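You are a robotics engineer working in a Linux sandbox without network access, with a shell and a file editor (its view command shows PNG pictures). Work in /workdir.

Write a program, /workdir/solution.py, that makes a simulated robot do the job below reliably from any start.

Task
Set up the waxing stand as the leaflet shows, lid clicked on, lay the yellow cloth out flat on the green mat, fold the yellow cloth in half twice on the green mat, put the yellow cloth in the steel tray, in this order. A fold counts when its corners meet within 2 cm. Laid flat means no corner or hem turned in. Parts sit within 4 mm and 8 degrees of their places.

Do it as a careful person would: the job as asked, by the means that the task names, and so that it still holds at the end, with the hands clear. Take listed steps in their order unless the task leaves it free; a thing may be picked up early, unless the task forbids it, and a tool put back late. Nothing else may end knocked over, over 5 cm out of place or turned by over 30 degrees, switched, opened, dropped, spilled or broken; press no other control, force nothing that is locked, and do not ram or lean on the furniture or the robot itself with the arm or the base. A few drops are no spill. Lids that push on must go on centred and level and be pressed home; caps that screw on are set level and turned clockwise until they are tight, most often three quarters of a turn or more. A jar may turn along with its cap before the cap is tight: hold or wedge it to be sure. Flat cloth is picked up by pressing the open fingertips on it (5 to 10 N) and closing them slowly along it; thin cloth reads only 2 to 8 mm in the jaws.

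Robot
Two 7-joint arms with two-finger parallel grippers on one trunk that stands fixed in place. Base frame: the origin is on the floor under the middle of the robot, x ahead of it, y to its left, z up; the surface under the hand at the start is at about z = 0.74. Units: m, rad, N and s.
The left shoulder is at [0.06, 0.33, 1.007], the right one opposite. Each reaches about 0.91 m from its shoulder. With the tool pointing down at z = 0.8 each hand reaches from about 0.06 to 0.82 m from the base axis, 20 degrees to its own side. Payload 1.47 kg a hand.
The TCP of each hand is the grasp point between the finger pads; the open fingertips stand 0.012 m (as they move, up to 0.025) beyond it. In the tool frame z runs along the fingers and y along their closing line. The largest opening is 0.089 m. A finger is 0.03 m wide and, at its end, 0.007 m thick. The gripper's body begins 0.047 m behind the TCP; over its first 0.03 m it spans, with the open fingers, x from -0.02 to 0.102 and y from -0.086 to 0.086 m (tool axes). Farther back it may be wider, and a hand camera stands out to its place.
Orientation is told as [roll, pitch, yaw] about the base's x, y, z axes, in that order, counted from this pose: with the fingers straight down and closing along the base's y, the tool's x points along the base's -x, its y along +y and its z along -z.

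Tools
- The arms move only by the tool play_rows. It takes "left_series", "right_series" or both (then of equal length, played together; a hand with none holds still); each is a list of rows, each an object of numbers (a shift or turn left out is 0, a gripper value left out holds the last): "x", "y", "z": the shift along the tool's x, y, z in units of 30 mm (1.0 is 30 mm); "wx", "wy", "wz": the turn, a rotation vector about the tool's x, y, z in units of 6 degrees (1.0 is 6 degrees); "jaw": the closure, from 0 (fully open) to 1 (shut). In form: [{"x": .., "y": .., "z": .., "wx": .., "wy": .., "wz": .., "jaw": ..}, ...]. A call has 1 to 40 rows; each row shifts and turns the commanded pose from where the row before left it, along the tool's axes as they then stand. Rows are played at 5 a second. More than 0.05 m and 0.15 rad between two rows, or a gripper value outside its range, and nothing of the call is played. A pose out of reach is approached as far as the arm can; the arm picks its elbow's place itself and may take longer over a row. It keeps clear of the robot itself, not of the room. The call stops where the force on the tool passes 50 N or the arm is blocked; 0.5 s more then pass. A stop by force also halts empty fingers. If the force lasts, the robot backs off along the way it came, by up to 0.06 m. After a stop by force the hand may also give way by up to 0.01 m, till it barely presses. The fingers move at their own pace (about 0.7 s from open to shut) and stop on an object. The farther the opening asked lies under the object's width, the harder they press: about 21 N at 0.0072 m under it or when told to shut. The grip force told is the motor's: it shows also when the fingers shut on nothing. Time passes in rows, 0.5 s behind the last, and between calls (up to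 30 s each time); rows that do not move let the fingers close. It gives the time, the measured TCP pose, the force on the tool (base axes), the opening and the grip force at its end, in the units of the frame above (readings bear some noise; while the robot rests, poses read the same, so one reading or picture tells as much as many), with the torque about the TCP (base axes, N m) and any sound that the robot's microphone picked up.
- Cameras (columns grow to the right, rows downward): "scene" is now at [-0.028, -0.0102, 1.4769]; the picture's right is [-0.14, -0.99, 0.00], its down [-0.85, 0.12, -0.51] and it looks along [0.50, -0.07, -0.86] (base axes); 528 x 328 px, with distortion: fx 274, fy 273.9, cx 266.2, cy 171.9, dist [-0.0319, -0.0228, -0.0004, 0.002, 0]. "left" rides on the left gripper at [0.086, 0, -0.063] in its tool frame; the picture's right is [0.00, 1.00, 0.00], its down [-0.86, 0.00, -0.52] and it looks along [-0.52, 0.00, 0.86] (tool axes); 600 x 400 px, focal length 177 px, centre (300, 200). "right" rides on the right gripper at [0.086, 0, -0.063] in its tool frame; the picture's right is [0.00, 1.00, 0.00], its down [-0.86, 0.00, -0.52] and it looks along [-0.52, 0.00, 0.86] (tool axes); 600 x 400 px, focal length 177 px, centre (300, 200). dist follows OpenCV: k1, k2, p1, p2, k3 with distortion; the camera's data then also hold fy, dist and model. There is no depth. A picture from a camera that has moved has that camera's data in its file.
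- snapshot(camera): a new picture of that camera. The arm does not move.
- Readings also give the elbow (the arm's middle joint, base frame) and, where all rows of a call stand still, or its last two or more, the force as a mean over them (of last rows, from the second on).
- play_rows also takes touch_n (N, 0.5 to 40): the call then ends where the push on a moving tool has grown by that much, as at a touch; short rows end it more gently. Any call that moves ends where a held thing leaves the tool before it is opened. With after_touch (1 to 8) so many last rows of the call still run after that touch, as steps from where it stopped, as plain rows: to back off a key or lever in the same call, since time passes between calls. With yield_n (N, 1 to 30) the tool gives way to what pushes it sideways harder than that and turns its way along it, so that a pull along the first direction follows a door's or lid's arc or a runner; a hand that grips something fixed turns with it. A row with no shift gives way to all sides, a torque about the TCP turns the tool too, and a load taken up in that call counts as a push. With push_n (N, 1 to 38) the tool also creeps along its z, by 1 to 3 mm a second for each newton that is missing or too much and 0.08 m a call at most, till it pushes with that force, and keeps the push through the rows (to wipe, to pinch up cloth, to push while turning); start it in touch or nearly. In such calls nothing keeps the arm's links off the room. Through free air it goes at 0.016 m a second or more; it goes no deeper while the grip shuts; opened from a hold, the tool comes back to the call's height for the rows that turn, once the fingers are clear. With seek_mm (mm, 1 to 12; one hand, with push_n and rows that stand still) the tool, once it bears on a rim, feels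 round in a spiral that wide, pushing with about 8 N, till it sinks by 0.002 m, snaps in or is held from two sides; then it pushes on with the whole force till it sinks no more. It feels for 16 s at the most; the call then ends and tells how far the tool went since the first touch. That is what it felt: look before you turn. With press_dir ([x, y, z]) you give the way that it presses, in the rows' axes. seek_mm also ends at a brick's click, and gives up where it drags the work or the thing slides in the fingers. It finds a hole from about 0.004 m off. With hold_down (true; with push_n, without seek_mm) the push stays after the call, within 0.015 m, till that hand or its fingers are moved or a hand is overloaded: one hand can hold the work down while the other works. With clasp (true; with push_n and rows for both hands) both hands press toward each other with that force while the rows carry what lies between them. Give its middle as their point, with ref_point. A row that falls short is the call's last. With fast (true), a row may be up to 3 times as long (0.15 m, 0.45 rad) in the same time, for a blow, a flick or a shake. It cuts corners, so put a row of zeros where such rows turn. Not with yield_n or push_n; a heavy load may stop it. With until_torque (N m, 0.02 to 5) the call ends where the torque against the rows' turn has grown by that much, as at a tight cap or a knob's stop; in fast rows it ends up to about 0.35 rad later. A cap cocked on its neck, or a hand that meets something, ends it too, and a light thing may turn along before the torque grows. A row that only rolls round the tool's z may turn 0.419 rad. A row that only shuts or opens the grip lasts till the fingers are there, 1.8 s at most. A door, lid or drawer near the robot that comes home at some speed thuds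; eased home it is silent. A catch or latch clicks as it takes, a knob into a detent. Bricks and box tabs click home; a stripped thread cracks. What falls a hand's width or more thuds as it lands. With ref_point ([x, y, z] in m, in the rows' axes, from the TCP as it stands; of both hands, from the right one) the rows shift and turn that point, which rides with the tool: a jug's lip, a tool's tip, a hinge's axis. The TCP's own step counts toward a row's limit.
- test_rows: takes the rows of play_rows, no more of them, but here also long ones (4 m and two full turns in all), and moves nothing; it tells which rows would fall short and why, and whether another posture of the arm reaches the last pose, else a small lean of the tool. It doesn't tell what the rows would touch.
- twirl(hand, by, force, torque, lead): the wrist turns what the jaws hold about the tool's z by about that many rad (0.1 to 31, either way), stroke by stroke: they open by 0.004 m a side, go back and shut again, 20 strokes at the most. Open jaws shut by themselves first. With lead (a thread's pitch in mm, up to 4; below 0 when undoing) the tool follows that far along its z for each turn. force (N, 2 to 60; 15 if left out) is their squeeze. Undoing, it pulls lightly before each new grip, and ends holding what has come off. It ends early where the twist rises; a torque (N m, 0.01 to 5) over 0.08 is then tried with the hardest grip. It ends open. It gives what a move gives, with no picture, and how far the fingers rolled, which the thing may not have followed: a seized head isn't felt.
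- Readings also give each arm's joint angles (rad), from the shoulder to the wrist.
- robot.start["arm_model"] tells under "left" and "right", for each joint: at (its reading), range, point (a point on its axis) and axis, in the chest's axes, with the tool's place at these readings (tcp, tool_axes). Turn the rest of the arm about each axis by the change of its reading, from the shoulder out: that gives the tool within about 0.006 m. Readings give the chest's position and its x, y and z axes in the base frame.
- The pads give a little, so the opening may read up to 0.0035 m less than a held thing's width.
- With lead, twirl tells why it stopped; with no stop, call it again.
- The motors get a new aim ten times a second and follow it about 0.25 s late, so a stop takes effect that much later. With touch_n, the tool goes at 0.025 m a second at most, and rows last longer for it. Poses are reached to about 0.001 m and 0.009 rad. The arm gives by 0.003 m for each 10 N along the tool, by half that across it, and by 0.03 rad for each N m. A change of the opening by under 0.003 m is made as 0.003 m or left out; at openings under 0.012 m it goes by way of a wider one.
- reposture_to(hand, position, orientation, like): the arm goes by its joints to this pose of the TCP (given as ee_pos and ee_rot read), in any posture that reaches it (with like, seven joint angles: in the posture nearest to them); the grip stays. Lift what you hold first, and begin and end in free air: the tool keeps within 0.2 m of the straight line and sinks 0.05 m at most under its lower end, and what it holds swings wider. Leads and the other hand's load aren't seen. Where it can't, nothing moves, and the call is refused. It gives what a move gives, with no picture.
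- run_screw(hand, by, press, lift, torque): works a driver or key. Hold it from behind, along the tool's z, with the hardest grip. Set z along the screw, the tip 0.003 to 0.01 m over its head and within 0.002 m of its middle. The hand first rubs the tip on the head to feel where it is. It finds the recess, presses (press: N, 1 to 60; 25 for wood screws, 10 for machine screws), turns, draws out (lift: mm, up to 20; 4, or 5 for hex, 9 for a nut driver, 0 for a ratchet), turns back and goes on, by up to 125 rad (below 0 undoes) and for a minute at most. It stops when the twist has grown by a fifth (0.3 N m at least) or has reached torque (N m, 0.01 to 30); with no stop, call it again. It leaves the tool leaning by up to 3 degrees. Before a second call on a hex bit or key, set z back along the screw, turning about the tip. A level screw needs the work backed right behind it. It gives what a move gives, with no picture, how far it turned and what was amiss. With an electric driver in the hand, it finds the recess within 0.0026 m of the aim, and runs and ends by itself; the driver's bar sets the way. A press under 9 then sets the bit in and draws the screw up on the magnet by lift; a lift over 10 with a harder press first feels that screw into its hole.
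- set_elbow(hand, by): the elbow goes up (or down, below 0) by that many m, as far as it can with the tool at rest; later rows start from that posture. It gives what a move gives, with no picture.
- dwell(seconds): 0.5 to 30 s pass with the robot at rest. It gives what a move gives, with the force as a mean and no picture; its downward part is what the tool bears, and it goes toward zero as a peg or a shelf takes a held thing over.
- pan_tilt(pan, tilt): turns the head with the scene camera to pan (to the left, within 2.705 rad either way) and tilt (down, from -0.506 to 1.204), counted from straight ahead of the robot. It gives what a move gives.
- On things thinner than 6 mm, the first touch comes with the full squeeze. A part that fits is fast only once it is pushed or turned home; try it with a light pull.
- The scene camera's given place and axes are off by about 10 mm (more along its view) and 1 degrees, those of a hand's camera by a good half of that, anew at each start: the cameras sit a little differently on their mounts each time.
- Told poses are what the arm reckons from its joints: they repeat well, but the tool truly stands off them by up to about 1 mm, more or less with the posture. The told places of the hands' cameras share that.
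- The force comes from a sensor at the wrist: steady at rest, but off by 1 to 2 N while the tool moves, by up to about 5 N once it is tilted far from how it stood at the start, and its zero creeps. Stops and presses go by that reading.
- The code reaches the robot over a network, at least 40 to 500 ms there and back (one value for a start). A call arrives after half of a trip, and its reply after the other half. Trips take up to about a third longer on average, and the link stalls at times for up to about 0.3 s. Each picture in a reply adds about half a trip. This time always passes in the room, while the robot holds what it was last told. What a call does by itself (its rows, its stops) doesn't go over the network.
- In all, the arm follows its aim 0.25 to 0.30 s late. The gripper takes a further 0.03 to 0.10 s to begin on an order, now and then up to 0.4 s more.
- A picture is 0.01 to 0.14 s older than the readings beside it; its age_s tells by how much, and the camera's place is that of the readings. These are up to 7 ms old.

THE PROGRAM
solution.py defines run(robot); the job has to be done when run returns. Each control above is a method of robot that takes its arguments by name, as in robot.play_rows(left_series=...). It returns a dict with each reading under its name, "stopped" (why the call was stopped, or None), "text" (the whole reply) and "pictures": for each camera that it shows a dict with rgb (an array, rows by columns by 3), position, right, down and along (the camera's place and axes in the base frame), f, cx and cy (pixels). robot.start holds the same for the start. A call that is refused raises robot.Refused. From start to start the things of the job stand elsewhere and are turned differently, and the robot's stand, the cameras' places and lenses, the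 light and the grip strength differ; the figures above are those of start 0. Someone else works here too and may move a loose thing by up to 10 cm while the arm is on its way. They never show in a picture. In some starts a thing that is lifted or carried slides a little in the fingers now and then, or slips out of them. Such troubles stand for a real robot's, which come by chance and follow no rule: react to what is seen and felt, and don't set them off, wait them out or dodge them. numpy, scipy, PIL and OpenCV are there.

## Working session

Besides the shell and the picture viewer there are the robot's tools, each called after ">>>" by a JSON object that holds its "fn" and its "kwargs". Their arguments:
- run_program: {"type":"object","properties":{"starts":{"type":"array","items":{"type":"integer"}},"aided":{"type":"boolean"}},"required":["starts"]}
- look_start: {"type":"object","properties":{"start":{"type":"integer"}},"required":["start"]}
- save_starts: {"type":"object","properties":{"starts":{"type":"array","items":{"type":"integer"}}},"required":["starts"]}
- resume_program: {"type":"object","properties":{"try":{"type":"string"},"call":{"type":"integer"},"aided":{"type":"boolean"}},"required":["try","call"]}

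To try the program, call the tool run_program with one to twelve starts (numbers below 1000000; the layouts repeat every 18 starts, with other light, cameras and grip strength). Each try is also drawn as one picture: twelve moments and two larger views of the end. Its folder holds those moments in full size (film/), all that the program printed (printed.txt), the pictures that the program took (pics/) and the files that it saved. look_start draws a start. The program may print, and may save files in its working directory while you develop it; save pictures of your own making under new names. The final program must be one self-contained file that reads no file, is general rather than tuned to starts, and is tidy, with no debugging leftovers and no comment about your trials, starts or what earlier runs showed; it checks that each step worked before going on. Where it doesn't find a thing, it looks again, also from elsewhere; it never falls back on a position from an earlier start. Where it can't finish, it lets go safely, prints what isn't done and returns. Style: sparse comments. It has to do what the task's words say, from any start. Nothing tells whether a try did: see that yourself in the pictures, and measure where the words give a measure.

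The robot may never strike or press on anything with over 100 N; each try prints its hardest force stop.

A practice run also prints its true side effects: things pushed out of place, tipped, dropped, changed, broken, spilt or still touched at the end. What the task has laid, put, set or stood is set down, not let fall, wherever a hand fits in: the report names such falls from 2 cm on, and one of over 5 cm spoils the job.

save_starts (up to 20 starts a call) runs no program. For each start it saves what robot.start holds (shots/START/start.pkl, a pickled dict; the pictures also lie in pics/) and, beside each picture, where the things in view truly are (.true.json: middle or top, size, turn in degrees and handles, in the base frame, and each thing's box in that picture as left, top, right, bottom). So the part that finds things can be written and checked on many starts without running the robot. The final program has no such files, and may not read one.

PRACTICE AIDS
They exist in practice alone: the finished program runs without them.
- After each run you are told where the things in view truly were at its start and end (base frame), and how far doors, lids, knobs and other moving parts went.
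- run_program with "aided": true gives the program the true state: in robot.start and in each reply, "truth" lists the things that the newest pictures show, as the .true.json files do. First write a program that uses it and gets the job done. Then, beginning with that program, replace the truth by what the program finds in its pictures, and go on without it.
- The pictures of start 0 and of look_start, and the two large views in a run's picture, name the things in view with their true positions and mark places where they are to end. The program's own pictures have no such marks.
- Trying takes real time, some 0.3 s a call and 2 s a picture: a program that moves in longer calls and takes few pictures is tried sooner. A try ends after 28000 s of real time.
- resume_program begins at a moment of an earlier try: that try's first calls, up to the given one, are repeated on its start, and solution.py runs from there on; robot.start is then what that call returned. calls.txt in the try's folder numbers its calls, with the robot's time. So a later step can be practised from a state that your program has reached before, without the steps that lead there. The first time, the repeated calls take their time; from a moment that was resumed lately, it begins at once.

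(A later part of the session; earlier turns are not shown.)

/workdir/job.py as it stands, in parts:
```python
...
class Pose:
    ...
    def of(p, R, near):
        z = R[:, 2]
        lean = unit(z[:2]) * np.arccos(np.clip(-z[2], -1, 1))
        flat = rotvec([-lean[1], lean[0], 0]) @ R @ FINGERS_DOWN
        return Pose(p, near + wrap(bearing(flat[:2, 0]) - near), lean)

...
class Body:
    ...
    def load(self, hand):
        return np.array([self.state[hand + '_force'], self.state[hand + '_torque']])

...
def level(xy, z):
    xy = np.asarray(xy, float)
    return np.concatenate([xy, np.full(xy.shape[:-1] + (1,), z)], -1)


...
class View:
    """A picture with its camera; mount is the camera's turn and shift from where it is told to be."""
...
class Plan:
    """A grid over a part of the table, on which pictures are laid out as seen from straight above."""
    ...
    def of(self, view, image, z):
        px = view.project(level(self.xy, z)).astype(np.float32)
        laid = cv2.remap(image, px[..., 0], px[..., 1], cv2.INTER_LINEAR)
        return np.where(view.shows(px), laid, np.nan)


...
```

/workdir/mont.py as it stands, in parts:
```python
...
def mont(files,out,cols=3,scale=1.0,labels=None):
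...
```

>>> {"fn": "run_program", "kwargs": {"starts": [168,169,170,171,172,173,174,175,176,177,178,179]}}

```text
start 168: the program ran to its end; ended at 736 s after 335 calls; force stops 0; side effects: none; picture: runs/123_start168/film.png
truly, at the start (base frame, m): wax pot middle [0.514, 0.243, 0.769], turned 152.0 degrees; felt dauber middle [0.409, 0.48, 0.777], turned 164.0 degrees; billet rest middle [0.532, 0.176, 0.767], turned -77.0 degrees; billet rest middle [0.621, 0.212, 0.767], turned -132.0 degrees; sample billet middle [0.519, 0.385, 0.752], turned 12.0 degrees; pot lid middle [0.414, 0.307, 0.748], turned -92.0 degrees; yellow cloth middle [0.5, -0.439, 0.763], its own corners [[0.485, -0.398, 0.745], [0.424, -0.509, 0.774], [0.496, -0.462, 0.774], [0.626, -0.377, 0.741]], 28% lying open; green mat top [0.435, -0.055, 0.743], turned -90.0 degrees; wax tray top [0.471, -0.431, 0.744], turned -104.0 degrees; steel tray middle [0.471, -0.431, 0.752], turned -104.0 degrees; leaflet middle [0.794, 0.258, 0.873], turned -89.0 degrees
truly, at the end (base frame, m): wax pot middle [0.321, 0.365, 0.777], turned 148.0 degrees; felt dauber middle [0.323, 0.364, 0.811], turned 164.0 degrees; billet rest middle [0.321, 0.275, 0.775], turned -90.0 degrees; billet rest middle [0.32, 0.184, 0.775], turned -90.0 degrees; sample billet middle [0.32, 0.23, 0.8], turned 90.0 degrees; pot lid middle [0.321, 0.365, 0.806], turned -92.0 degrees; yellow cloth middle [0.47, -0.439, 0.747], its own corners [[0.417, -0.352, 0.748], [0.414, -0.346, 0.748], [0.419, -0.346, 0.746], [0.42, -0.347, 0.745]], 26% lying open; green mat top [0.435, -0.055, 0.743], turned -90.0 degrees; wax tray top [0.471, -0.431, 0.744], turned -104.0 degrees; steel tray middle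 [0.471, -0.431, 0.752], turned -104.0 degrees
The stand is set up, and the cloth lies folded in the tray.

start 169: the program ran to its end; ended at 748 s after 378 calls; force stops 0; side effects: none; picture: runs/123_start169/film.png
truly, at the start (base frame, m): wax pot middle [0.547, 0.395, 0.769], turned -122.0 degrees; felt dauber middle [0.718, 0.409, 0.777], turned -68.0 degrees; billet rest middle [0.712, 0.299, 0.767], turned 15.0 degrees; billet rest middle [0.624, 0.395, 0.767], turned -35.0 degrees; sample billet middle [0.67, 0.582, 0.752], turned 122.0 degrees; pot lid middle [0.614, 0.305, 0.748], turned -35.0 degrees; yellow cloth middle [0.595, -0.335, 0.763], its own corners [[0.573, -0.298, 0.745], [0.533, -0.418, 0.774], [0.596, -0.359, 0.774], [0.707, -0.251, 0.741]], 28% lying open; green mat top [0.535, 0.045, 0.743], turned -90.0 degrees; wax tray top [0.565, -0.333, 0.744], turned -93.0 degrees; steel tray middle [0.565, -0.333, 0.752], turned -93.0 degrees
truly, at the end (base frame, m): wax pot middle [0.421, 0.466, 0.777], turned -122.0 degrees; felt dauber middle [0.42, 0.466, 0.811], turned -68.0 degrees; billet rest middle [0.42, 0.285, 0.775], turned 89.0 degrees; billet rest middle [0.419, 0.374, 0.775], turned -90.0 degrees; sample billet middle [0.42, 0.332, 0.8], turned 90.0 degrees; pot lid middle [0.421, 0.466, 0.806], turned -21.0 degrees; yellow cloth middle [0.562, -0.32, 0.747], its own corners [[0.488, -0.25, 0.745], [0.489, -0.251, 0.751], [0.487, -0.237, 0.746], [0.495, -0.237, 0.747]], 27% lying open; green mat top [0.535, 0.045, 0.743], turned -90.0 degrees; wax tray top [0.565, -0.333, 0.744], turned -93.0 degrees; steel tray middle [0.565, -0.333, 0.752], turned -93.0 degrees
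The stand is set up, and the cloth lies folded in the tray.

start 170: the program ran to its end; ended at 1340 s after 604 calls; force stops 0; side effects: none; picture: runs/123_start170/film.png
truly, at the start (base frame, m): wax pot middle [0.471, 0.232, 0.769], turned -89.0 degrees; felt dauber middle [0.387, 0.569, 0.777], turned -8.0 degrees; billet rest middle [0.611, 0.266, 0.767], turned -148.0 degrees; billet rest middle [0.477, 0.403, 0.767], turned 87.0 degrees; sample billet middle [0.57, 0.505, 0.752], turned 125.0 degrees; pot lid middle [0.507, 0.325, 0.748], turned -149.0 degrees; yellow cloth middle [0.564, -0.359, 0.763], its own corners [[0.53, -0.333, 0.745], [0.536, -0.46, 0.774], [0.573, -0.382, 0.775], [0.639, -0.241, 0.741]], 28% lying open; green mat top [0.485, -0.005, 0.743], turned -90.0 degrees; wax tray top [0.535, -0.368, 0.744], turned -72.0 degrees; steel tray middle [0.535, -0.368, 0.752], turned -72.0 degrees
truly, at the end (base frame, m): wax pot middle [0.37, 0.415, 0.777], turned -81.0 degrees; felt dauber middle [0.371, 0.415, 0.811], turned -8.0 degrees; billet rest middle [0.37, 0.325, 0.775], turned -90.0 degrees; billet rest middle [0.371, 0.235, 0.775], turned 90.0 degrees; sample billet middle [0.371, 0.28, 0.8], turned -90.0 degrees; pot lid middle [0.37, 0.415, 0.806], turned -120.0 degrees; yellow cloth middle [0.397, 0.02, 0.754], its own corners [[0.388, 0.204, 0.741], [0.436, 0.011, 0.751], [0.386, -0.171, 0.744], [0.5, 0.041, 0.745]], 36% lying open; green mat top [0.485, -0.005, 0.743], turned -90.0 degrees; wax tray top [0.535, -0.368, 0.744], turned -72.0 degrees; steel tray middle [0.535, -0.368, 0.752], turned -72.0 degrees
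Stopped because the cloth takes too long. Not done: laying the cloth out flat, folding it twice and putting it in the tray.

start 171: the program ran to its end; ended at 1220 s after 679 calls; force stops 0; side effects: none; picture: runs/123_start171/film.png
truly, at the start (base frame, m): wax pot middle [0.485, 0.148, 0.769], turned -152.0 degrees; felt dauber middle [0.293, 0.392, 0.777], turned 164.0 degrees; billet rest middle [0.426, 0.244, 0.767], turned 126.0 degrees; billet rest middle [0.558, 0.216, 0.767], turned 167.0 degrees; sample billet middle [0.392, 0.393, 0.752], turned 78.0 degrees; pot lid middle [0.371, 0.15, 0.748], turned 165.0 degrees; yellow cloth middle [0.448, -0.466, 0.763], its own corners [[0.429, -0.427, 0.745], [0.38, -0.544, 0.774], [0.447, -0.49, 0.774], [0.566, -0.39, 0.741]], 28% lying open; green mat top [0.385, -0.105, 0.743], turned -90.0 degrees; wax tray top [0.418, -0.461, 0.744], turned -98.0 degrees; steel tray middle [0.418, -0.461, 0.752], turned -98.0 degrees
truly, at the end (base frame, m): wax pot middle [0.271, 0.314, 0.777], turned -145.0 degrees; felt dauber middle [0.271, 0.314, 0.811], turned 164.0 degrees; billet rest middle [0.269, 0.135, 0.775], turned 90.0 degrees; billet rest middle [0.27, 0.225, 0.775], turned -90.0 degrees; sample billet middle [0.27, 0.179, 0.8], turned 90.0 degrees; pot lid middle [0.271, 0.314, 0.806], turned 74.0 degrees; yellow cloth middle [0.451, -0.12, 0.747], its own corners [[0.379, -0.052, 0.744], [0.38, -0.047, 0.753], [0.367, -0.043, 0.748], [0.377, -0.042, 0.745]], 27% lying open; green mat top [0.385, -0.105, 0.743], turned -90.0 degrees; wax tray top [0.418, -0.461, 0.744], turned -98.0 degrees; steel tray middle [0.418, -0.461, 0.752], turned -98.0 degrees
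Stopped because the cloth takes too long. Not done: laying the cloth out flat, folding it twice and putting it in the tray.

start 172: the program ran to its end; ended at 731 s after 384 calls; force stops 0; side effects: none; picture: runs/123_start172/film.png
truly, at the start (base frame, m): wax pot middle [0.689, 0.415, 0.769], turned -100.0 degrees; felt dauber middle [0.52, 0.531, 0.777], turned 131.0 degrees; billet rest middle [0.529, 0.301, 0.767], turned -112.0 degrees; billet rest middle [0.659, 0.318, 0.767], turned -106.0 degrees; sample billet middle [0.657, 0.25, 0.752], turned 3.0 degrees; pot lid middle [0.588, 0.406, 0.748], turned 67.0 degrees; yellow cloth middle [0.496, -0.368, 0.763], its own corners [[0.472, -0.333, 0.745], [0.438, -0.454, 0.774], [0.498, -0.392, 0.774], [0.604, -0.28, 0.741]], 28% lying open; green mat top [0.535, -0.005, 0.743], turned -90.0 degrees; wax tray top [0.466, -0.368, 0.744], turned -91.0 degrees; steel tray middle [0.466, -0.368, 0.752], turned -91.0 degrees
truly, at the end (base frame, m): wax pot middle [0.421, 0.414, 0.777], turned -105.0 degrees; felt dauber middle [0.421, 0.414, 0.811], turned 133.0 degrees; billet rest middle [0.42, 0.234, 0.775], turned -90.0 degrees; billet rest middle [0.42, 0.325, 0.775], turned -90.0 degrees; sample billet middle [0.419, 0.279, 0.8], turned -90.0 degrees; pot lid middle [0.421, 0.414, 0.806], turned 68.0 degrees; yellow cloth middle [0.468, -0.365, 0.747], its own corners [[0.396, -0.292, 0.745], [0.403, -0.289, 0.758], [0.39, -0.285, 0.747], [0.398, -0.284, 0.747]], 26% lying open; green mat top [0.535, -0.005, 0.743], turned -90.0 degrees; wax tray top [0.466, -0.368, 0.744], turned -91.0 degrees; steel tray middle [0.466, -0.368, 0.752], turned -91.0 degrees
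The stand is set up, and the cloth lies folded in the tray.

start 173: the program ran to its end; ended at 616 s after 321 calls; force stops 0; side effects: none; picture: runs/123_start173/film.png
truly, at the start (base frame, m): wax pot middle [0.614, 0.203, 0.769], turned -5.0 degrees; felt dauber middle [0.618, 0.379, 0.777], turned 164.0 degrees; billet rest middle [0.637, 0.287, 0.767], turned -31.0 degrees; billet rest middle [0.711, 0.268, 0.767], turned 129.0 degrees; sample billet middle [0.748, 0.431, 0.752], turned -36.0 degrees; pot lid middle [0.711, 0.193, 0.748], turned 0.0 degrees; yellow cloth middle [0.639, -0.41, 0.763], its own corners [[0.602, -0.388, 0.745], [0.623, -0.513, 0.774], [0.651, -0.431, 0.774], [0.699, -0.283, 0.741]], 28% lying open; green mat top [0.585, -0.055, 0.743], turned -90.0 degrees; wax tray top [0.612, -0.422, 0.744], turned -66.0 degrees; steel tray middle [0.612, -0.422, 0.752], turned -66.0 degrees
truly, at the end (base frame, m): wax pot middle [0.471, 0.364, 0.777], turned -43.0 degrees; felt dauber middle [0.472, 0.364, 0.811], turned 164.0 degrees; billet rest middle [0.471, 0.184, 0.775], turned -90.0 degrees; billet rest middle [0.471, 0.274, 0.775], turned 90.0 degrees; sample billet middle [0.472, 0.229, 0.8], turned -90.0 degrees; pot lid middle [0.471, 0.364, 0.806], turned 45.0 degrees; yellow cloth middle [0.609, -0.424, 0.747], its own corners [[0.513, -0.389, 0.745], [0.51, -0.386, 0.749], [0.503, -0.387, 0.745], [0.514, -0.382, 0.747]], 27% lying open; green mat top [0.585, -0.055, 0.743], turned -90.0 degrees; wax tray top [0.612, -0.422, 0.744], turned -66.0 degrees; steel tray middle [0.612, -0.422, 0.752], turned -66.0 degrees
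The stand is set up, and the cloth lies folded in the tray.

start 174: the program ran to its end; ended at 233 s after 117 calls; force stops 0; side effects: none; picture: runs/123_start174/film.png
truly, at the start (base frame, m): wax pot middle [0.582, 0.282, 0.769], turned 9.0 degrees; felt dauber middle [0.607, 0.411, 0.777], turned -156.0 degrees; billet rest middle [0.574, 0.196, 0.767], turned 105.0 degrees; billet rest middle [0.786, 0.067, 0.767], turned 92.0 degrees; sample billet middle [0.707, 0.271, 0.752], turned -21.0 degrees; pot lid middle [0.728, 0.413, 0.748], turned -49.0 degrees; yellow cloth middle [0.616, -0.408, 0.763], its own corners [[0.575, -0.395, 0.745], [0.622, -0.512, 0.774], [0.632, -0.426, 0.775], [0.647, -0.272, 0.741]], 28% lying open; green mat top [0.535, -0.055, 0.743], turned -90.0 degrees; wax tray top [0.592, -0.426, 0.744], turned -53.0 degrees; steel tray middle [0.592, -0.426, 0.752], turned -53.0 degrees
truly, at the end (base frame, m): wax pot middle [0.581, 0.332, 0.765], turned 99.0 degrees; felt dauber middle [0.607, 0.411, 0.777], turned -156.0 degrees; billet rest middle [0.574, 0.196, 0.767], turned 105.0 degrees; billet rest middle [0.786, 0.067, 0.767], turned 92.0 degrees; sample billet middle [0.707, 0.271, 0.752], turned -21.0 degrees; pot lid middle [0.728, 0.413, 0.748], turned -49.0 degrees; yellow cloth middle [0.616, -0.408, 0.763], its own corners [[0.575, -0.395, 0.745], [0.622, -0.512, 0.774], [0.632, -0.426, 0.775], [0.647, -0.272, 0.741]], 28% lying open; green mat top [0.535, -0.055, 0.743], turned -90.0 degrees; wax tray top [0.592, -0.426, 0.744], turned -53.0 degrees; steel tray middle [0.592, -0.426, 0.752], turned -53.0 degrees
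Stopped because the pot is not to be found. Not done: setting up the waxing stand; laying the cloth out flat, folding it twice and putting it in the tray.

start 175: the program ran to its end; ended at 833 s after 404 calls; force stops 0; side effects: none; picture: runs/123_start175/film.png
truly, at the start (base frame, m): wax pot middle [0.39, 0.065, 0.769], turned 144.0 degrees; felt dauber middle [0.352, 0.239, 0.777], turned 171.0 degrees; billet rest middle [0.474, 0.129, 0.767], turned 16.0 degrees; billet rest middle [0.513, 0.044, 0.767], turned 92.0 degrees; sample billet middle [0.462, 0.292, 0.752], turned -26.0 degrees; pot lid middle [0.39, 0.167, 0.748], turned 93.0 degrees; yellow cloth middle [0.413, -0.596, 0.763], its own corners [[0.402, -0.554, 0.745], [0.33, -0.658, 0.774], [0.407, -0.619, 0.774], [0.544, -0.546, 0.741]], 28% lying open; green mat top [0.385, -0.205, 0.743], turned -90.0 degrees; wax tray top [0.385, -0.585, 0.744], turned -110.0 degrees; leaflet middle [0.706, 0.081, 0.873], turned -84.0 degrees; steel tray middle [0.385, -0.585, 0.752], turned -110.0 degrees
truly, at the end (base frame, m): wax pot middle [0.27, 0.214, 0.777], turned 123.0 degrees; felt dauber middle [0.271, 0.214, 0.811], turned 171.0 degrees; billet rest middle [0.269, 0.124, 0.775], turned -90.0 degrees; billet rest middle [0.27, 0.035, 0.775], turned 90.0 degrees; sample billet middle [0.27, 0.081, 0.8], turned 90.0 degrees; pot lid middle [0.27, 0.214, 0.806], turned 122.0 degrees; yellow cloth middle [0.38, -0.587, 0.746], its own corners [[0.334, -0.49, 0.745], [0.331, -0.489, 0.747], [0.326, -0.497, 0.748], [0.331, -0.496, 0.744]], 27% lying open; green mat top [0.385, -0.205, 0.743], turned -90.0 degrees; wax tray top [0.385, -0.585, 0.744], turned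 -110.0 degrees; steel tray middle [0.385, -0.585, 0.752], turned -110.0 degrees
The stand is set up, and the cloth lies folded in the tray.

start 176: the program ran to its end; ended at 1179 s after 508 calls; force stops 0; side effects: none; picture: runs/123_start176/film.png
truly, at the start (base frame, m): wax pot middle [0.729, 0.183, 0.769], turned 20.0 degrees; felt dauber middle [0.617, 0.3, 0.777], turned -10.0 degrees; billet rest middle [0.622, 0.207, 0.767], turned -168.0 degrees; billet rest middle [0.687, 0.313, 0.767], turned -13.0 degrees; sample billet middle [0.673, 0.467, 0.752], turned 160.0 degrees; pot lid middle [0.762, 0.294, 0.748], turned 145.0 degrees; yellow cloth middle [0.592, -0.4, 0.763], its own corners [[0.557, -0.374, 0.745], [0.566, -0.501, 0.774], [0.601, -0.422, 0.775], [0.664, -0.28, 0.741]], 28% lying open; green mat top [0.585, -0.055, 0.743], turned -90.0 degrees; steel tray middle [0.563, -0.409, 0.752], turned -71.0 degrees
truly, at the end (base frame, m): wax pot middle [0.471, 0.364, 0.777], turned 20.0 degrees; felt dauber middle [0.47, 0.364, 0.811], turned -13.0 degrees; billet rest middle [0.469, 0.185, 0.775], turned -90.0 degrees; billet rest middle [0.469, 0.274, 0.775], turned -90.0 degrees; sample billet middle [0.47, 0.229, 0.8], turned -90.0 degrees; pot lid middle [0.471, 0.364, 0.806], turned 145.0 degrees; yellow cloth middle [0.571, -0.411, 0.749], its own corners [[0.487, -0.349, 0.745], [0.484, -0.356, 0.752], [0.483, -0.355, 0.751], [0.488, -0.345, 0.753]], 25% lying open; green mat top [0.585, -0.055, 0.743], turned -90.0 degrees; wax tray top [0.563, -0.409, 0.744], turned -71.0 degrees; steel tray middle [0.563, -0.409, 0.752], turned -71.0 degrees
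The stand is set up, and the cloth lies folded in the tray.

start 177: the program ran to its end; ended at 657 s after 332 calls; force stops 0; side effects: none; picture: runs/123_start177/film.png
truly, at the start (base frame, m): wax pot middle [0.618, 0.297, 0.769], turned -79.0 degrees; felt dauber middle [0.806, 0.278, 0.777], turned -155.0 degrees; billet rest middle [0.751, 0.431, 0.767], turned -137.0 degrees; billet rest middle [0.618, 0.213, 0.767], turned -84.0 degrees; sample billet middle [0.627, 0.474, 0.752], turned 157.0 degrees; pot lid middle [0.714, 0.281, 0.748], turned 77.0 degrees; yellow cloth middle [0.678, -0.36, 0.763], its own corners [[0.659, -0.321, 0.745], [0.608, -0.437, 0.774], [0.676, -0.383, 0.774], [0.797, -0.286, 0.741]], 28% lying open; green mat top [0.635, -0.005, 0.743], turned -90.0 degrees; wax tray top [0.648, -0.355, 0.744], turned -99.0 degrees; steel tray middle [0.648, -0.355, 0.752], turned -99.0 degrees
truly, at the end (base frame, m): wax pot middle [0.521, 0.414, 0.777], turned -82.0 degrees; felt dauber middle [0.52, 0.414, 0.811], turned -155.0 degrees; billet rest middle [0.519, 0.324, 0.775], turned -90.0 degrees; billet rest middle [0.52, 0.234, 0.775], turned -90.0 degrees; sample billet middle [0.52, 0.278, 0.8], turned 90.0 degrees; pot lid middle [0.521, 0.414, 0.806], turned 45.0 degrees; yellow cloth middle [0.646, -0.342, 0.747], its own corners [[0.578, -0.264, 0.745], [0.585, -0.263, 0.752], [0.586, -0.248, 0.747], [0.587, -0.25, 0.745]], 27% lying open; green mat top [0.635, -0.005, 0.743], turned -90.0 degrees; wax tray top [0.648, -0.355, 0.744], turned -99.0 degrees; steel tray middle [0.648, -0.355, 0.752], turned -99.0 degrees
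The stand is set up, and the cloth lies folded in the tray.

start 178: the program ran to its end; ended at 1247 s after 605 calls; force stops 0; side effects: none; picture: runs/123_start178/film.png
truly, at the start (base frame, m): wax pot middle [0.711, 0.229, 0.769], turned -58.0 degrees; felt dauber middle [0.756, 0.308, 0.777], turned -9.0 degrees; billet rest middle [0.586, 0.501, 0.767], turned 160.0 degrees; billet rest middle [0.729, 0.386, 0.767], turned 174.0 degrees; sample billet middle [0.638, 0.374, 0.752], turned -86.0 degrees; pot lid middle [0.603, 0.223, 0.748], turned -154.0 degrees; yellow cloth middle [0.58, -0.42, 0.763], its own corners [[0.564, -0.38, 0.745], [0.505, -0.492, 0.774], [0.576, -0.443, 0.774], [0.704, -0.356, 0.741]], 28% lying open; green mat top [0.585, -0.055, 0.743], turned -90.0 degrees; steel tray middle [0.55, -0.413, 0.752], turned -103.0 degrees
truly, at the end (base frame, m): wax pot middle [0.471, 0.365, 0.777], turned -58.0 degrees; felt dauber middle [0.471, 0.366, 0.811], turned -8.0 degrees; billet rest middle [0.47, 0.185, 0.775], turned 90.0 degrees; billet rest middle [0.47, 0.275, 0.775], turned 90.0 degrees; sample billet middle [0.471, 0.23, 0.8], turned -90.0 degrees; pot lid middle [0.471, 0.365, 0.806], turned -154.0 degrees; yellow cloth middle [0.628, -0.062, 0.746], its own corners [[0.755, -0.219, 0.744], [0.757, 0.086, 0.744], [0.477, 0.101, 0.744], [0.476, -0.208, 0.75]], 91% lying open; green mat top [0.585, -0.055, 0.743], turned -90.0 degrees; wax tray top [0.55, -0.413, 0.744], turned -103.0 degrees; steel tray middle [0.55, -0.413, 0.752], turned -103.0 degrees
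Stopped because the cloth takes too long. Not done: laying the cloth out flat, folding it twice and putting it in the tray.

start 179: the program ran to its end; ended at 627 s after 311 calls; force stops 0; side effects: none; picture: runs/123_start179/film.png
truly, at the start (base frame, m): wax pot middle [0.663, 0.2, 0.769], turned -87.0 degrees; felt dauber middle [0.683, 0.424, 0.777], turned 177.0 degrees; billet rest middle [0.796, 0.21, 0.767], turned 28.0 degrees; billet rest middle [0.88, 0.437, 0.767], turned -88.0 degrees; sample billet middle [0.722, 0.504, 0.752], turned 179.0 degrees; pot lid middle [0.678, 0.349, 0.748], turned 13.0 degrees; yellow cloth middle [0.692, -0.397, 0.763], its own corners [[0.659, -0.37, 0.745], [0.662, -0.496, 0.774], [0.7, -0.42, 0.775], [0.769, -0.28, 0.741]], 28% lying open; green mat top [0.685, -0.055, 0.743], turned -90.0 degrees; wax tray top [0.663, -0.405, 0.744], turned -74.0 degrees; steel tray middle [0.663, -0.405, 0.752], turned -74.0 degrees
truly, at the end (base frame, m): wax pot middle [0.571, 0.365, 0.777], turned -85.0 degrees; felt dauber middle [0.571, 0.367, 0.811], turned 179.0 degrees; billet rest middle [0.569, 0.275, 0.775], turned 90.0 degrees; billet rest middle [0.569, 0.186, 0.775], turned -90.0 degrees; sample billet middle [0.569, 0.229, 0.8], turned 90.0 degrees; pot lid middle [0.571, 0.365, 0.806], turned 75.0 degrees; yellow cloth middle [0.662, -0.415, 0.747], its own corners [[0.573, -0.37, 0.745], [0.57, -0.366, 0.747], [0.566, -0.359, 0.745], [0.573, -0.357, 0.745]], 26% lying open; green mat top [0.685, -0.055, 0.743], turned -90.0 degrees; wax tray top [0.663, -0.405, 0.744], turned -74.0 degrees; steel tray middle [0.663, -0.405, 0.752], turned -74.0 degrees
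The stand is set up, and the cloth lies folded in the tray.
```

```bash
cd /workdir; head -c 1500 runs/123_start174/calls.txt; echo; ls runs/123_start174 runs/123_start174/pics | head -80; cat mont.py
```

```text
1 1.4 s play_rows
2 3.2 s play_rows
3 4.2 s set_elbow
4 6.0 s play_rows
5 6.9 s set_elbow
6 8.7 s play_rows
7 9.6 s set_elbow
8 11.4 s play_rows
9 13.0 s set_elbow
10 14.8 s play_rows
11 15.7 s set_elbow
12 17.5 s play_rows
13 19.3 s play_rows
14 21.1 s play_rows
15 21.2 s snapshot
16 24.2 s play_rows
17 24.3 s snapshot
18 27.0 s play_rows
19 27.1 s snapshot
20 30.9 s play_rows
21 31.0 s snapshot
22 33.3 s play_rows
23 33.4 s snapshot
24 37.2 s play_rows
25 37.3 s snapshot
26 40.9 s play_rows
27 41.0 s snapshot
28 44.9 s play_rows
29 45.0 s snapshot
30 50.5 s play_rows
31 50.6 s snapshot
32 57.1 s play_rows
33 58.2 s set_elbow
34 58.3 s snapshot
35 60.6 s play_rows
36 60.6 s snapshot
37 66.0 s play_rows
38 66.1 s snapshot
39 68.6 s play_rows
40 68.7 s snapshot
41 71.3 s play_rows
42 73.8 s play_rows
43 74.6 s play_rows
44 75.6 s play_rows
45 78.2 s play_rows
46 80.1 s play_rows
47 80.1 s snapshot
48 84.6 s play_rows
49 84.7 s snapshot
50 88.6 s play_rows
51 88.7 s snapshot
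52 94.2 s play_rows
53 94.2 s snapshot
54 96.1 s play_rows
55 96.2 s snapshot
56 101.8 s play_rows
57 101.9 s snapshot
58 106.0 s play_rows
59 106.0 s snapshot
60 110.7 s play_rows
61 110.8 s snapshot
62 114.7 s play_rows
63 114.7 s snapshot
64 117.0 s play_rows
65 117.1 s snapshot
66 123.6 s play_rows
67 123.7 s snapshot
68 130.6 s play_rows
69 130.6 s snapshot
70 134.6 s play_rows
71 134.6 s snapshot
72 138.5 s play_rows
73 138.6 s snapshot
74 140.5 s play_rows
75 140.6 s snapshot
76 146.3 s play_rows
77 
runs/123_start174:
calls.txt
film
film.png
pics
printed.txt
solution.py

runs/123_start174/pics:
000_left.json
000_left.png
000_right.json
000_right.png
000_scene.json
000_scene.png
018_scene.json
018_scene.png
020_left.json
020_left.png
023_left.json
023_left.png
025_left.json
025_left.png
028_left.json
028_left.png
030_left.json
030_left.png
033_left.json
033_left.png
035_left.json
035_left.png
038_left.json
038_left.png
042_left.json
042_left.png
044_left.json
044_left.png
047_left.json
047_left.png
049_left.json
049_left.png
058_left.json
058_left.png
061_left.json
061_left.png
063_left.json
063_left.png
066_left.json
066_left.png
068_left.json
068_left.png
071_left.json
071_left.png
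073_left.json
073_left.png
076_left.json
076_left.png
078_left.json
078_left.png
081_left.json
081_left.png
084_left.json
084_left.png
087_left.json
087_left.png
089_left.json
089_left.png
092_left.json
092_left.png
094_left.json
094_left.png
097_left.json
097_left.png
099_left.json
099_left.png
101_left.json
101_left.png
104_left.json
104_left.png
106_left.json
import cv2,numpy as np,sys
def mont(files,out,cols=3,scale=1.0,labels=None):
    ims=[]
    for i,f in enumerate(files):
        im=cv2.imread(f) if isinstance(f,str) else f
        if scale!=1: im=cv2.resize(im,None,fx=scale,fy=scale,interpolation=cv2.INTER_CUBIC if scale>1 else cv2.INTER_AREA)
        im=im.copy()
        l=labels[i] if labels else (f[-28:] if isinstance(f,str) else str(i))
        cv2.putText(im,l,(3,14),0,0.45,(0,255,255),1)
        ims.append(im)
    h=max(i.shape[0] for i in ims);w=max(i.shape[1] for i in ims)
    rows=(len(ims)+cols-1)//cols
    M=np.zeros((rows*h,cols*w,3),np.uint8)
    for k,im in enumerate(ims):
        M[k//cols*h:k//cols*h+im.shape[0],k%cols*w:k%cols*w+im.shape[1]]=im
    cv2.imwrite(out,M)
if __name__=='__main__':
    mont(sys.argv[4:],sys.argv[1],int(sys.argv[2]),float(sys.argv[3]))
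```

View /workdir/runs/123_start174/film.png

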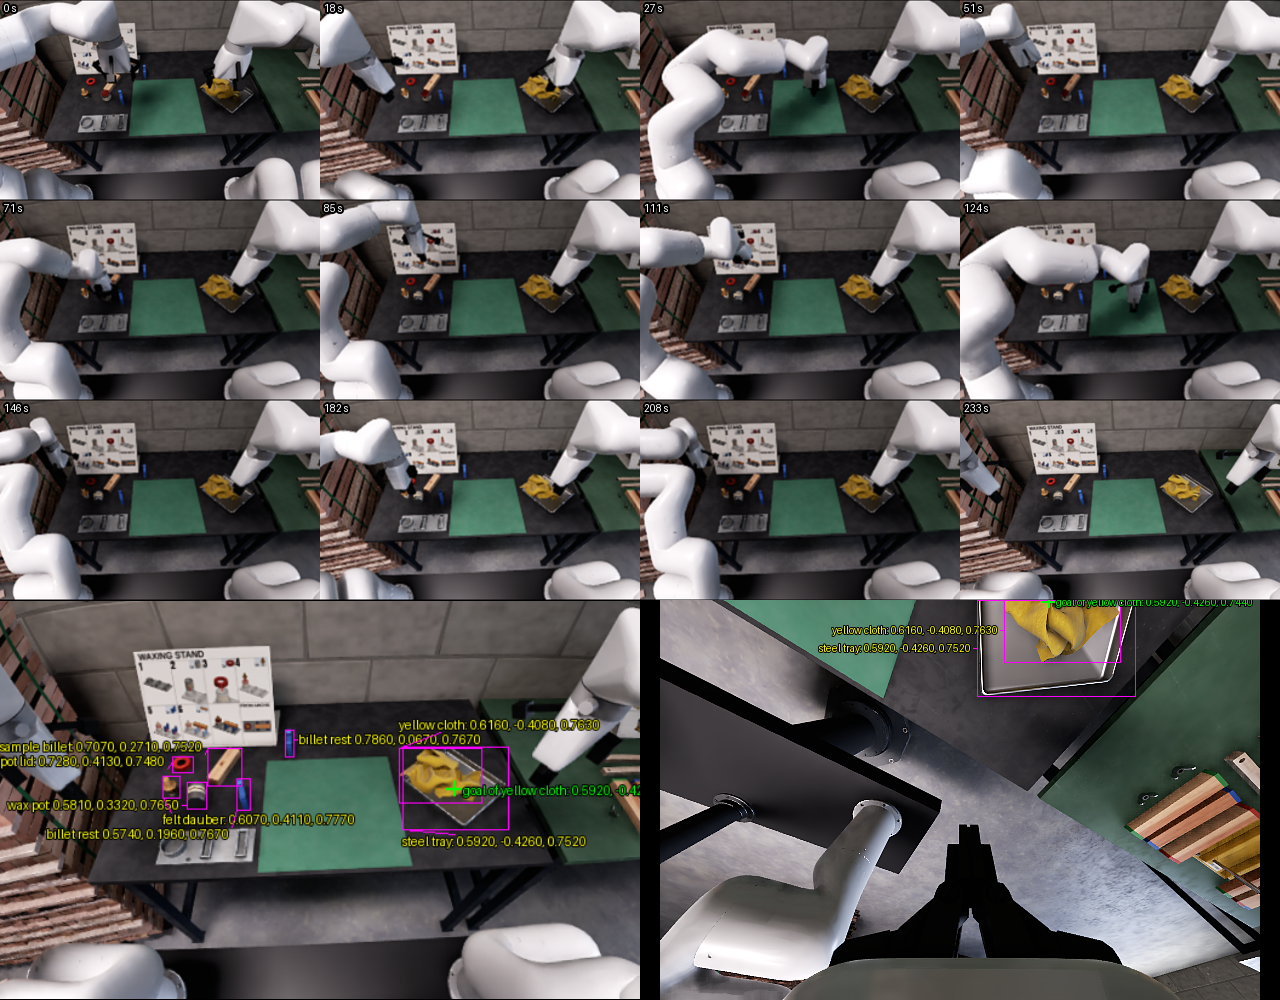

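```bash
cd /workdir; d=runs/123_start174; ls $d/film; python3 mont.py m.png 2 1 $d/pics/047_left.png $d/pics/049_left.png $d/pics/058_left.png $d/pics/061_left.png $d/pics/063_left.png $d/pics/066_left.png; cat $d/pics/049_left.json $d/pics/058_left.json | tr -d ' \n'
```

```text
00_0s.png
01_18s.png
02_27s.png
03_51s.png
04_71s.png
05_85s.png
06_111s.png
07_124s.png
08_146s.png
09_182s.png
10_208s.png
11_233s.png
{"position":[0.6681,0.2856,0.8961],"right":[0.0269,-0.9996,0.0022],"down":[-0.8563,-0.022,0.5161],"along":[-0.5159,-0.0157,-0.8566],"f":176.8,"cx":300.0,"cy":200.0,"age_s":0.034}{"position":[0.583,0.2833,0.9583],"right":[0.0035,-1.0,0.0032],"down":[-0.855,-0.0013,0.5187],"along":[-0.5187,-0.0046,-0.855],"f":176.8,"cx":300.0,"cy":200.0,"age_s":0.042}
```

View /workdir/m.png

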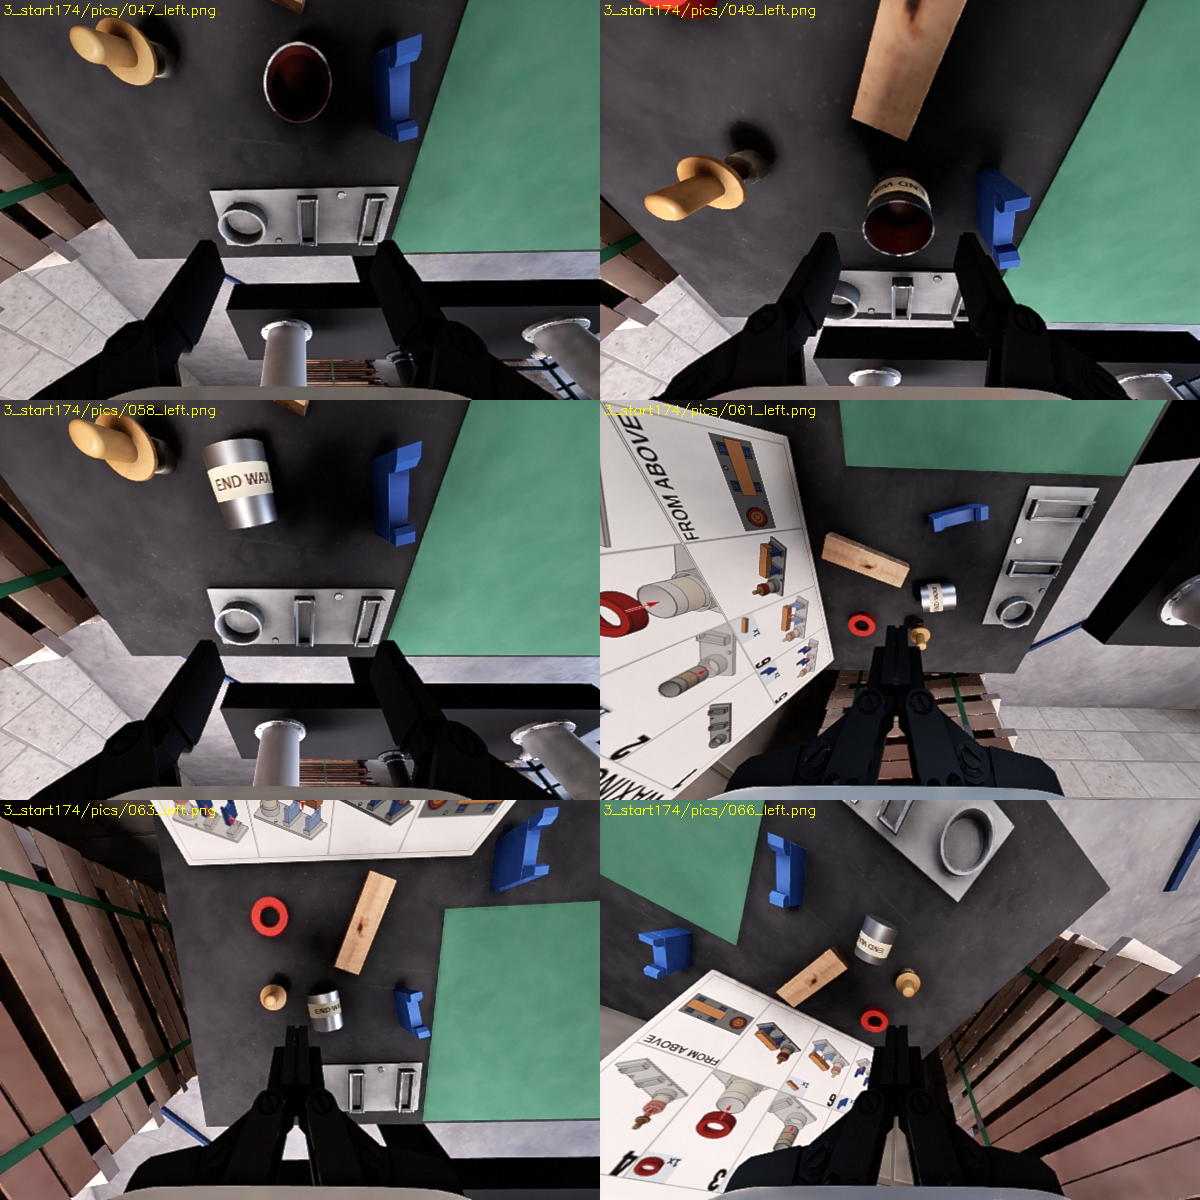

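```bash
cd /workdir; cat > plans.py <<'EOF'
import sys, glob, json, numpy as np, cv2
import job as J
from mont import mont
MATS = {0:(0.435,-0.055),4:(0.435,-0.055),6:(0.435,-0.055),1:(0.585,0.045),2:(0.535,0.045),5:(0.535,0.045),7:(0.535,0.045),3:(0.485,0.095),8:(0.485,-0.005),9:(0.385,-0.105),10:(0.535,-0.005),11:(0.585,-0.055),14:(0.585,-0.055),16:(0.585,-0.055),12:(0.535,-0.055),13:(0.385,-0.205),15:(0.635,-0.005),17:(0.685,-0.055)}
def shots(d):
    calls = [l.split() for l in open(d + '/calls.txt') if l[0].isdigit()]
    snaps = [(int(c[0]), float(c[1])) for c in calls if c[3] == 'snapshot']
    files = [f for f in sorted(glob.glob(d + '/pics/*.png'), key=lambda f: int(f.split('/')[-1].split('_')[0])) if '/000_' not in f]
    assert len(files) == len(snaps), (len(files), len(snaps))
    return [(n, t, f) for (n, t), f in zip(snaps, files)]
def view(f):
    p = json.load(open(f[:-4] + '.json')); p['rgb'] = cv2.imread(f)[..., ::-1]; return J.View(p)
def laid(vs, c, half=0.27, cell=0.002):
    plan = J.Plan(c - half, c + half, cell); tot = w = 0
    for v in vs:
        l = np.stack([plan.of(v, np.ascontiguousarray(v.rgb[..., k]), J.LYING) for k in (2, 1, 0)], -1)
        ww = (np.isfinite(l[..., 0]) / np.linalg.norm(J.level(plan.xy, J.LYING) - v.position, axis=-1) ** 8)[..., None]
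        tot, w = tot + ww * np.nan_to_num(l), w + ww
    return (tot / np.maximum(w, 1e-9)).astype(np.uint8)[::-1, ::-1].copy()
if __name__ == '__main__':
    d = 'runs/' + sys.argv[1]; mat = np.array(MATS[int(d.split('start')[1]) % 18]); S = shots(d)
    first = next(i for i, s in enumerate(S) if 'right' in s[2]) + 5
    ims, labs, i = [], [], first
    while i < len(S):
        n, t, f = S[i]
        if i + 1 < len(S) and S[i + 1][0] == n + 1:
            vs = [view(f), view(S[i + 1][2])]; i += 2
            tag = 'S' if vs[0].position[2] > 0.93 else 'pinch'
        else: vs = [view(f)]; i += 1; tag = f.split('_')[-1][0]
        if tag == 's': continue
        c = mat if len(vs) == 2 else (vs[0].position[:2] + vs[0].axes[2][:2] * 0.1)
        ims.append(laid(vs, c, 0.26, 0.0026)); labs.append(f'#{n} {t:.0f}s {tag}')
    mont(ims, sys.argv[2], 8, 1, labs)
EOF
python3 plans.py 123_start170 p170.png; python3 plans.py 123_start178 p178.png; python3 plans.py 123_start171 p171.png; python3 plans.py 123_start176 p176.png; python3 plans.py 123_start175 p175.png
```

```text
(no output)
```

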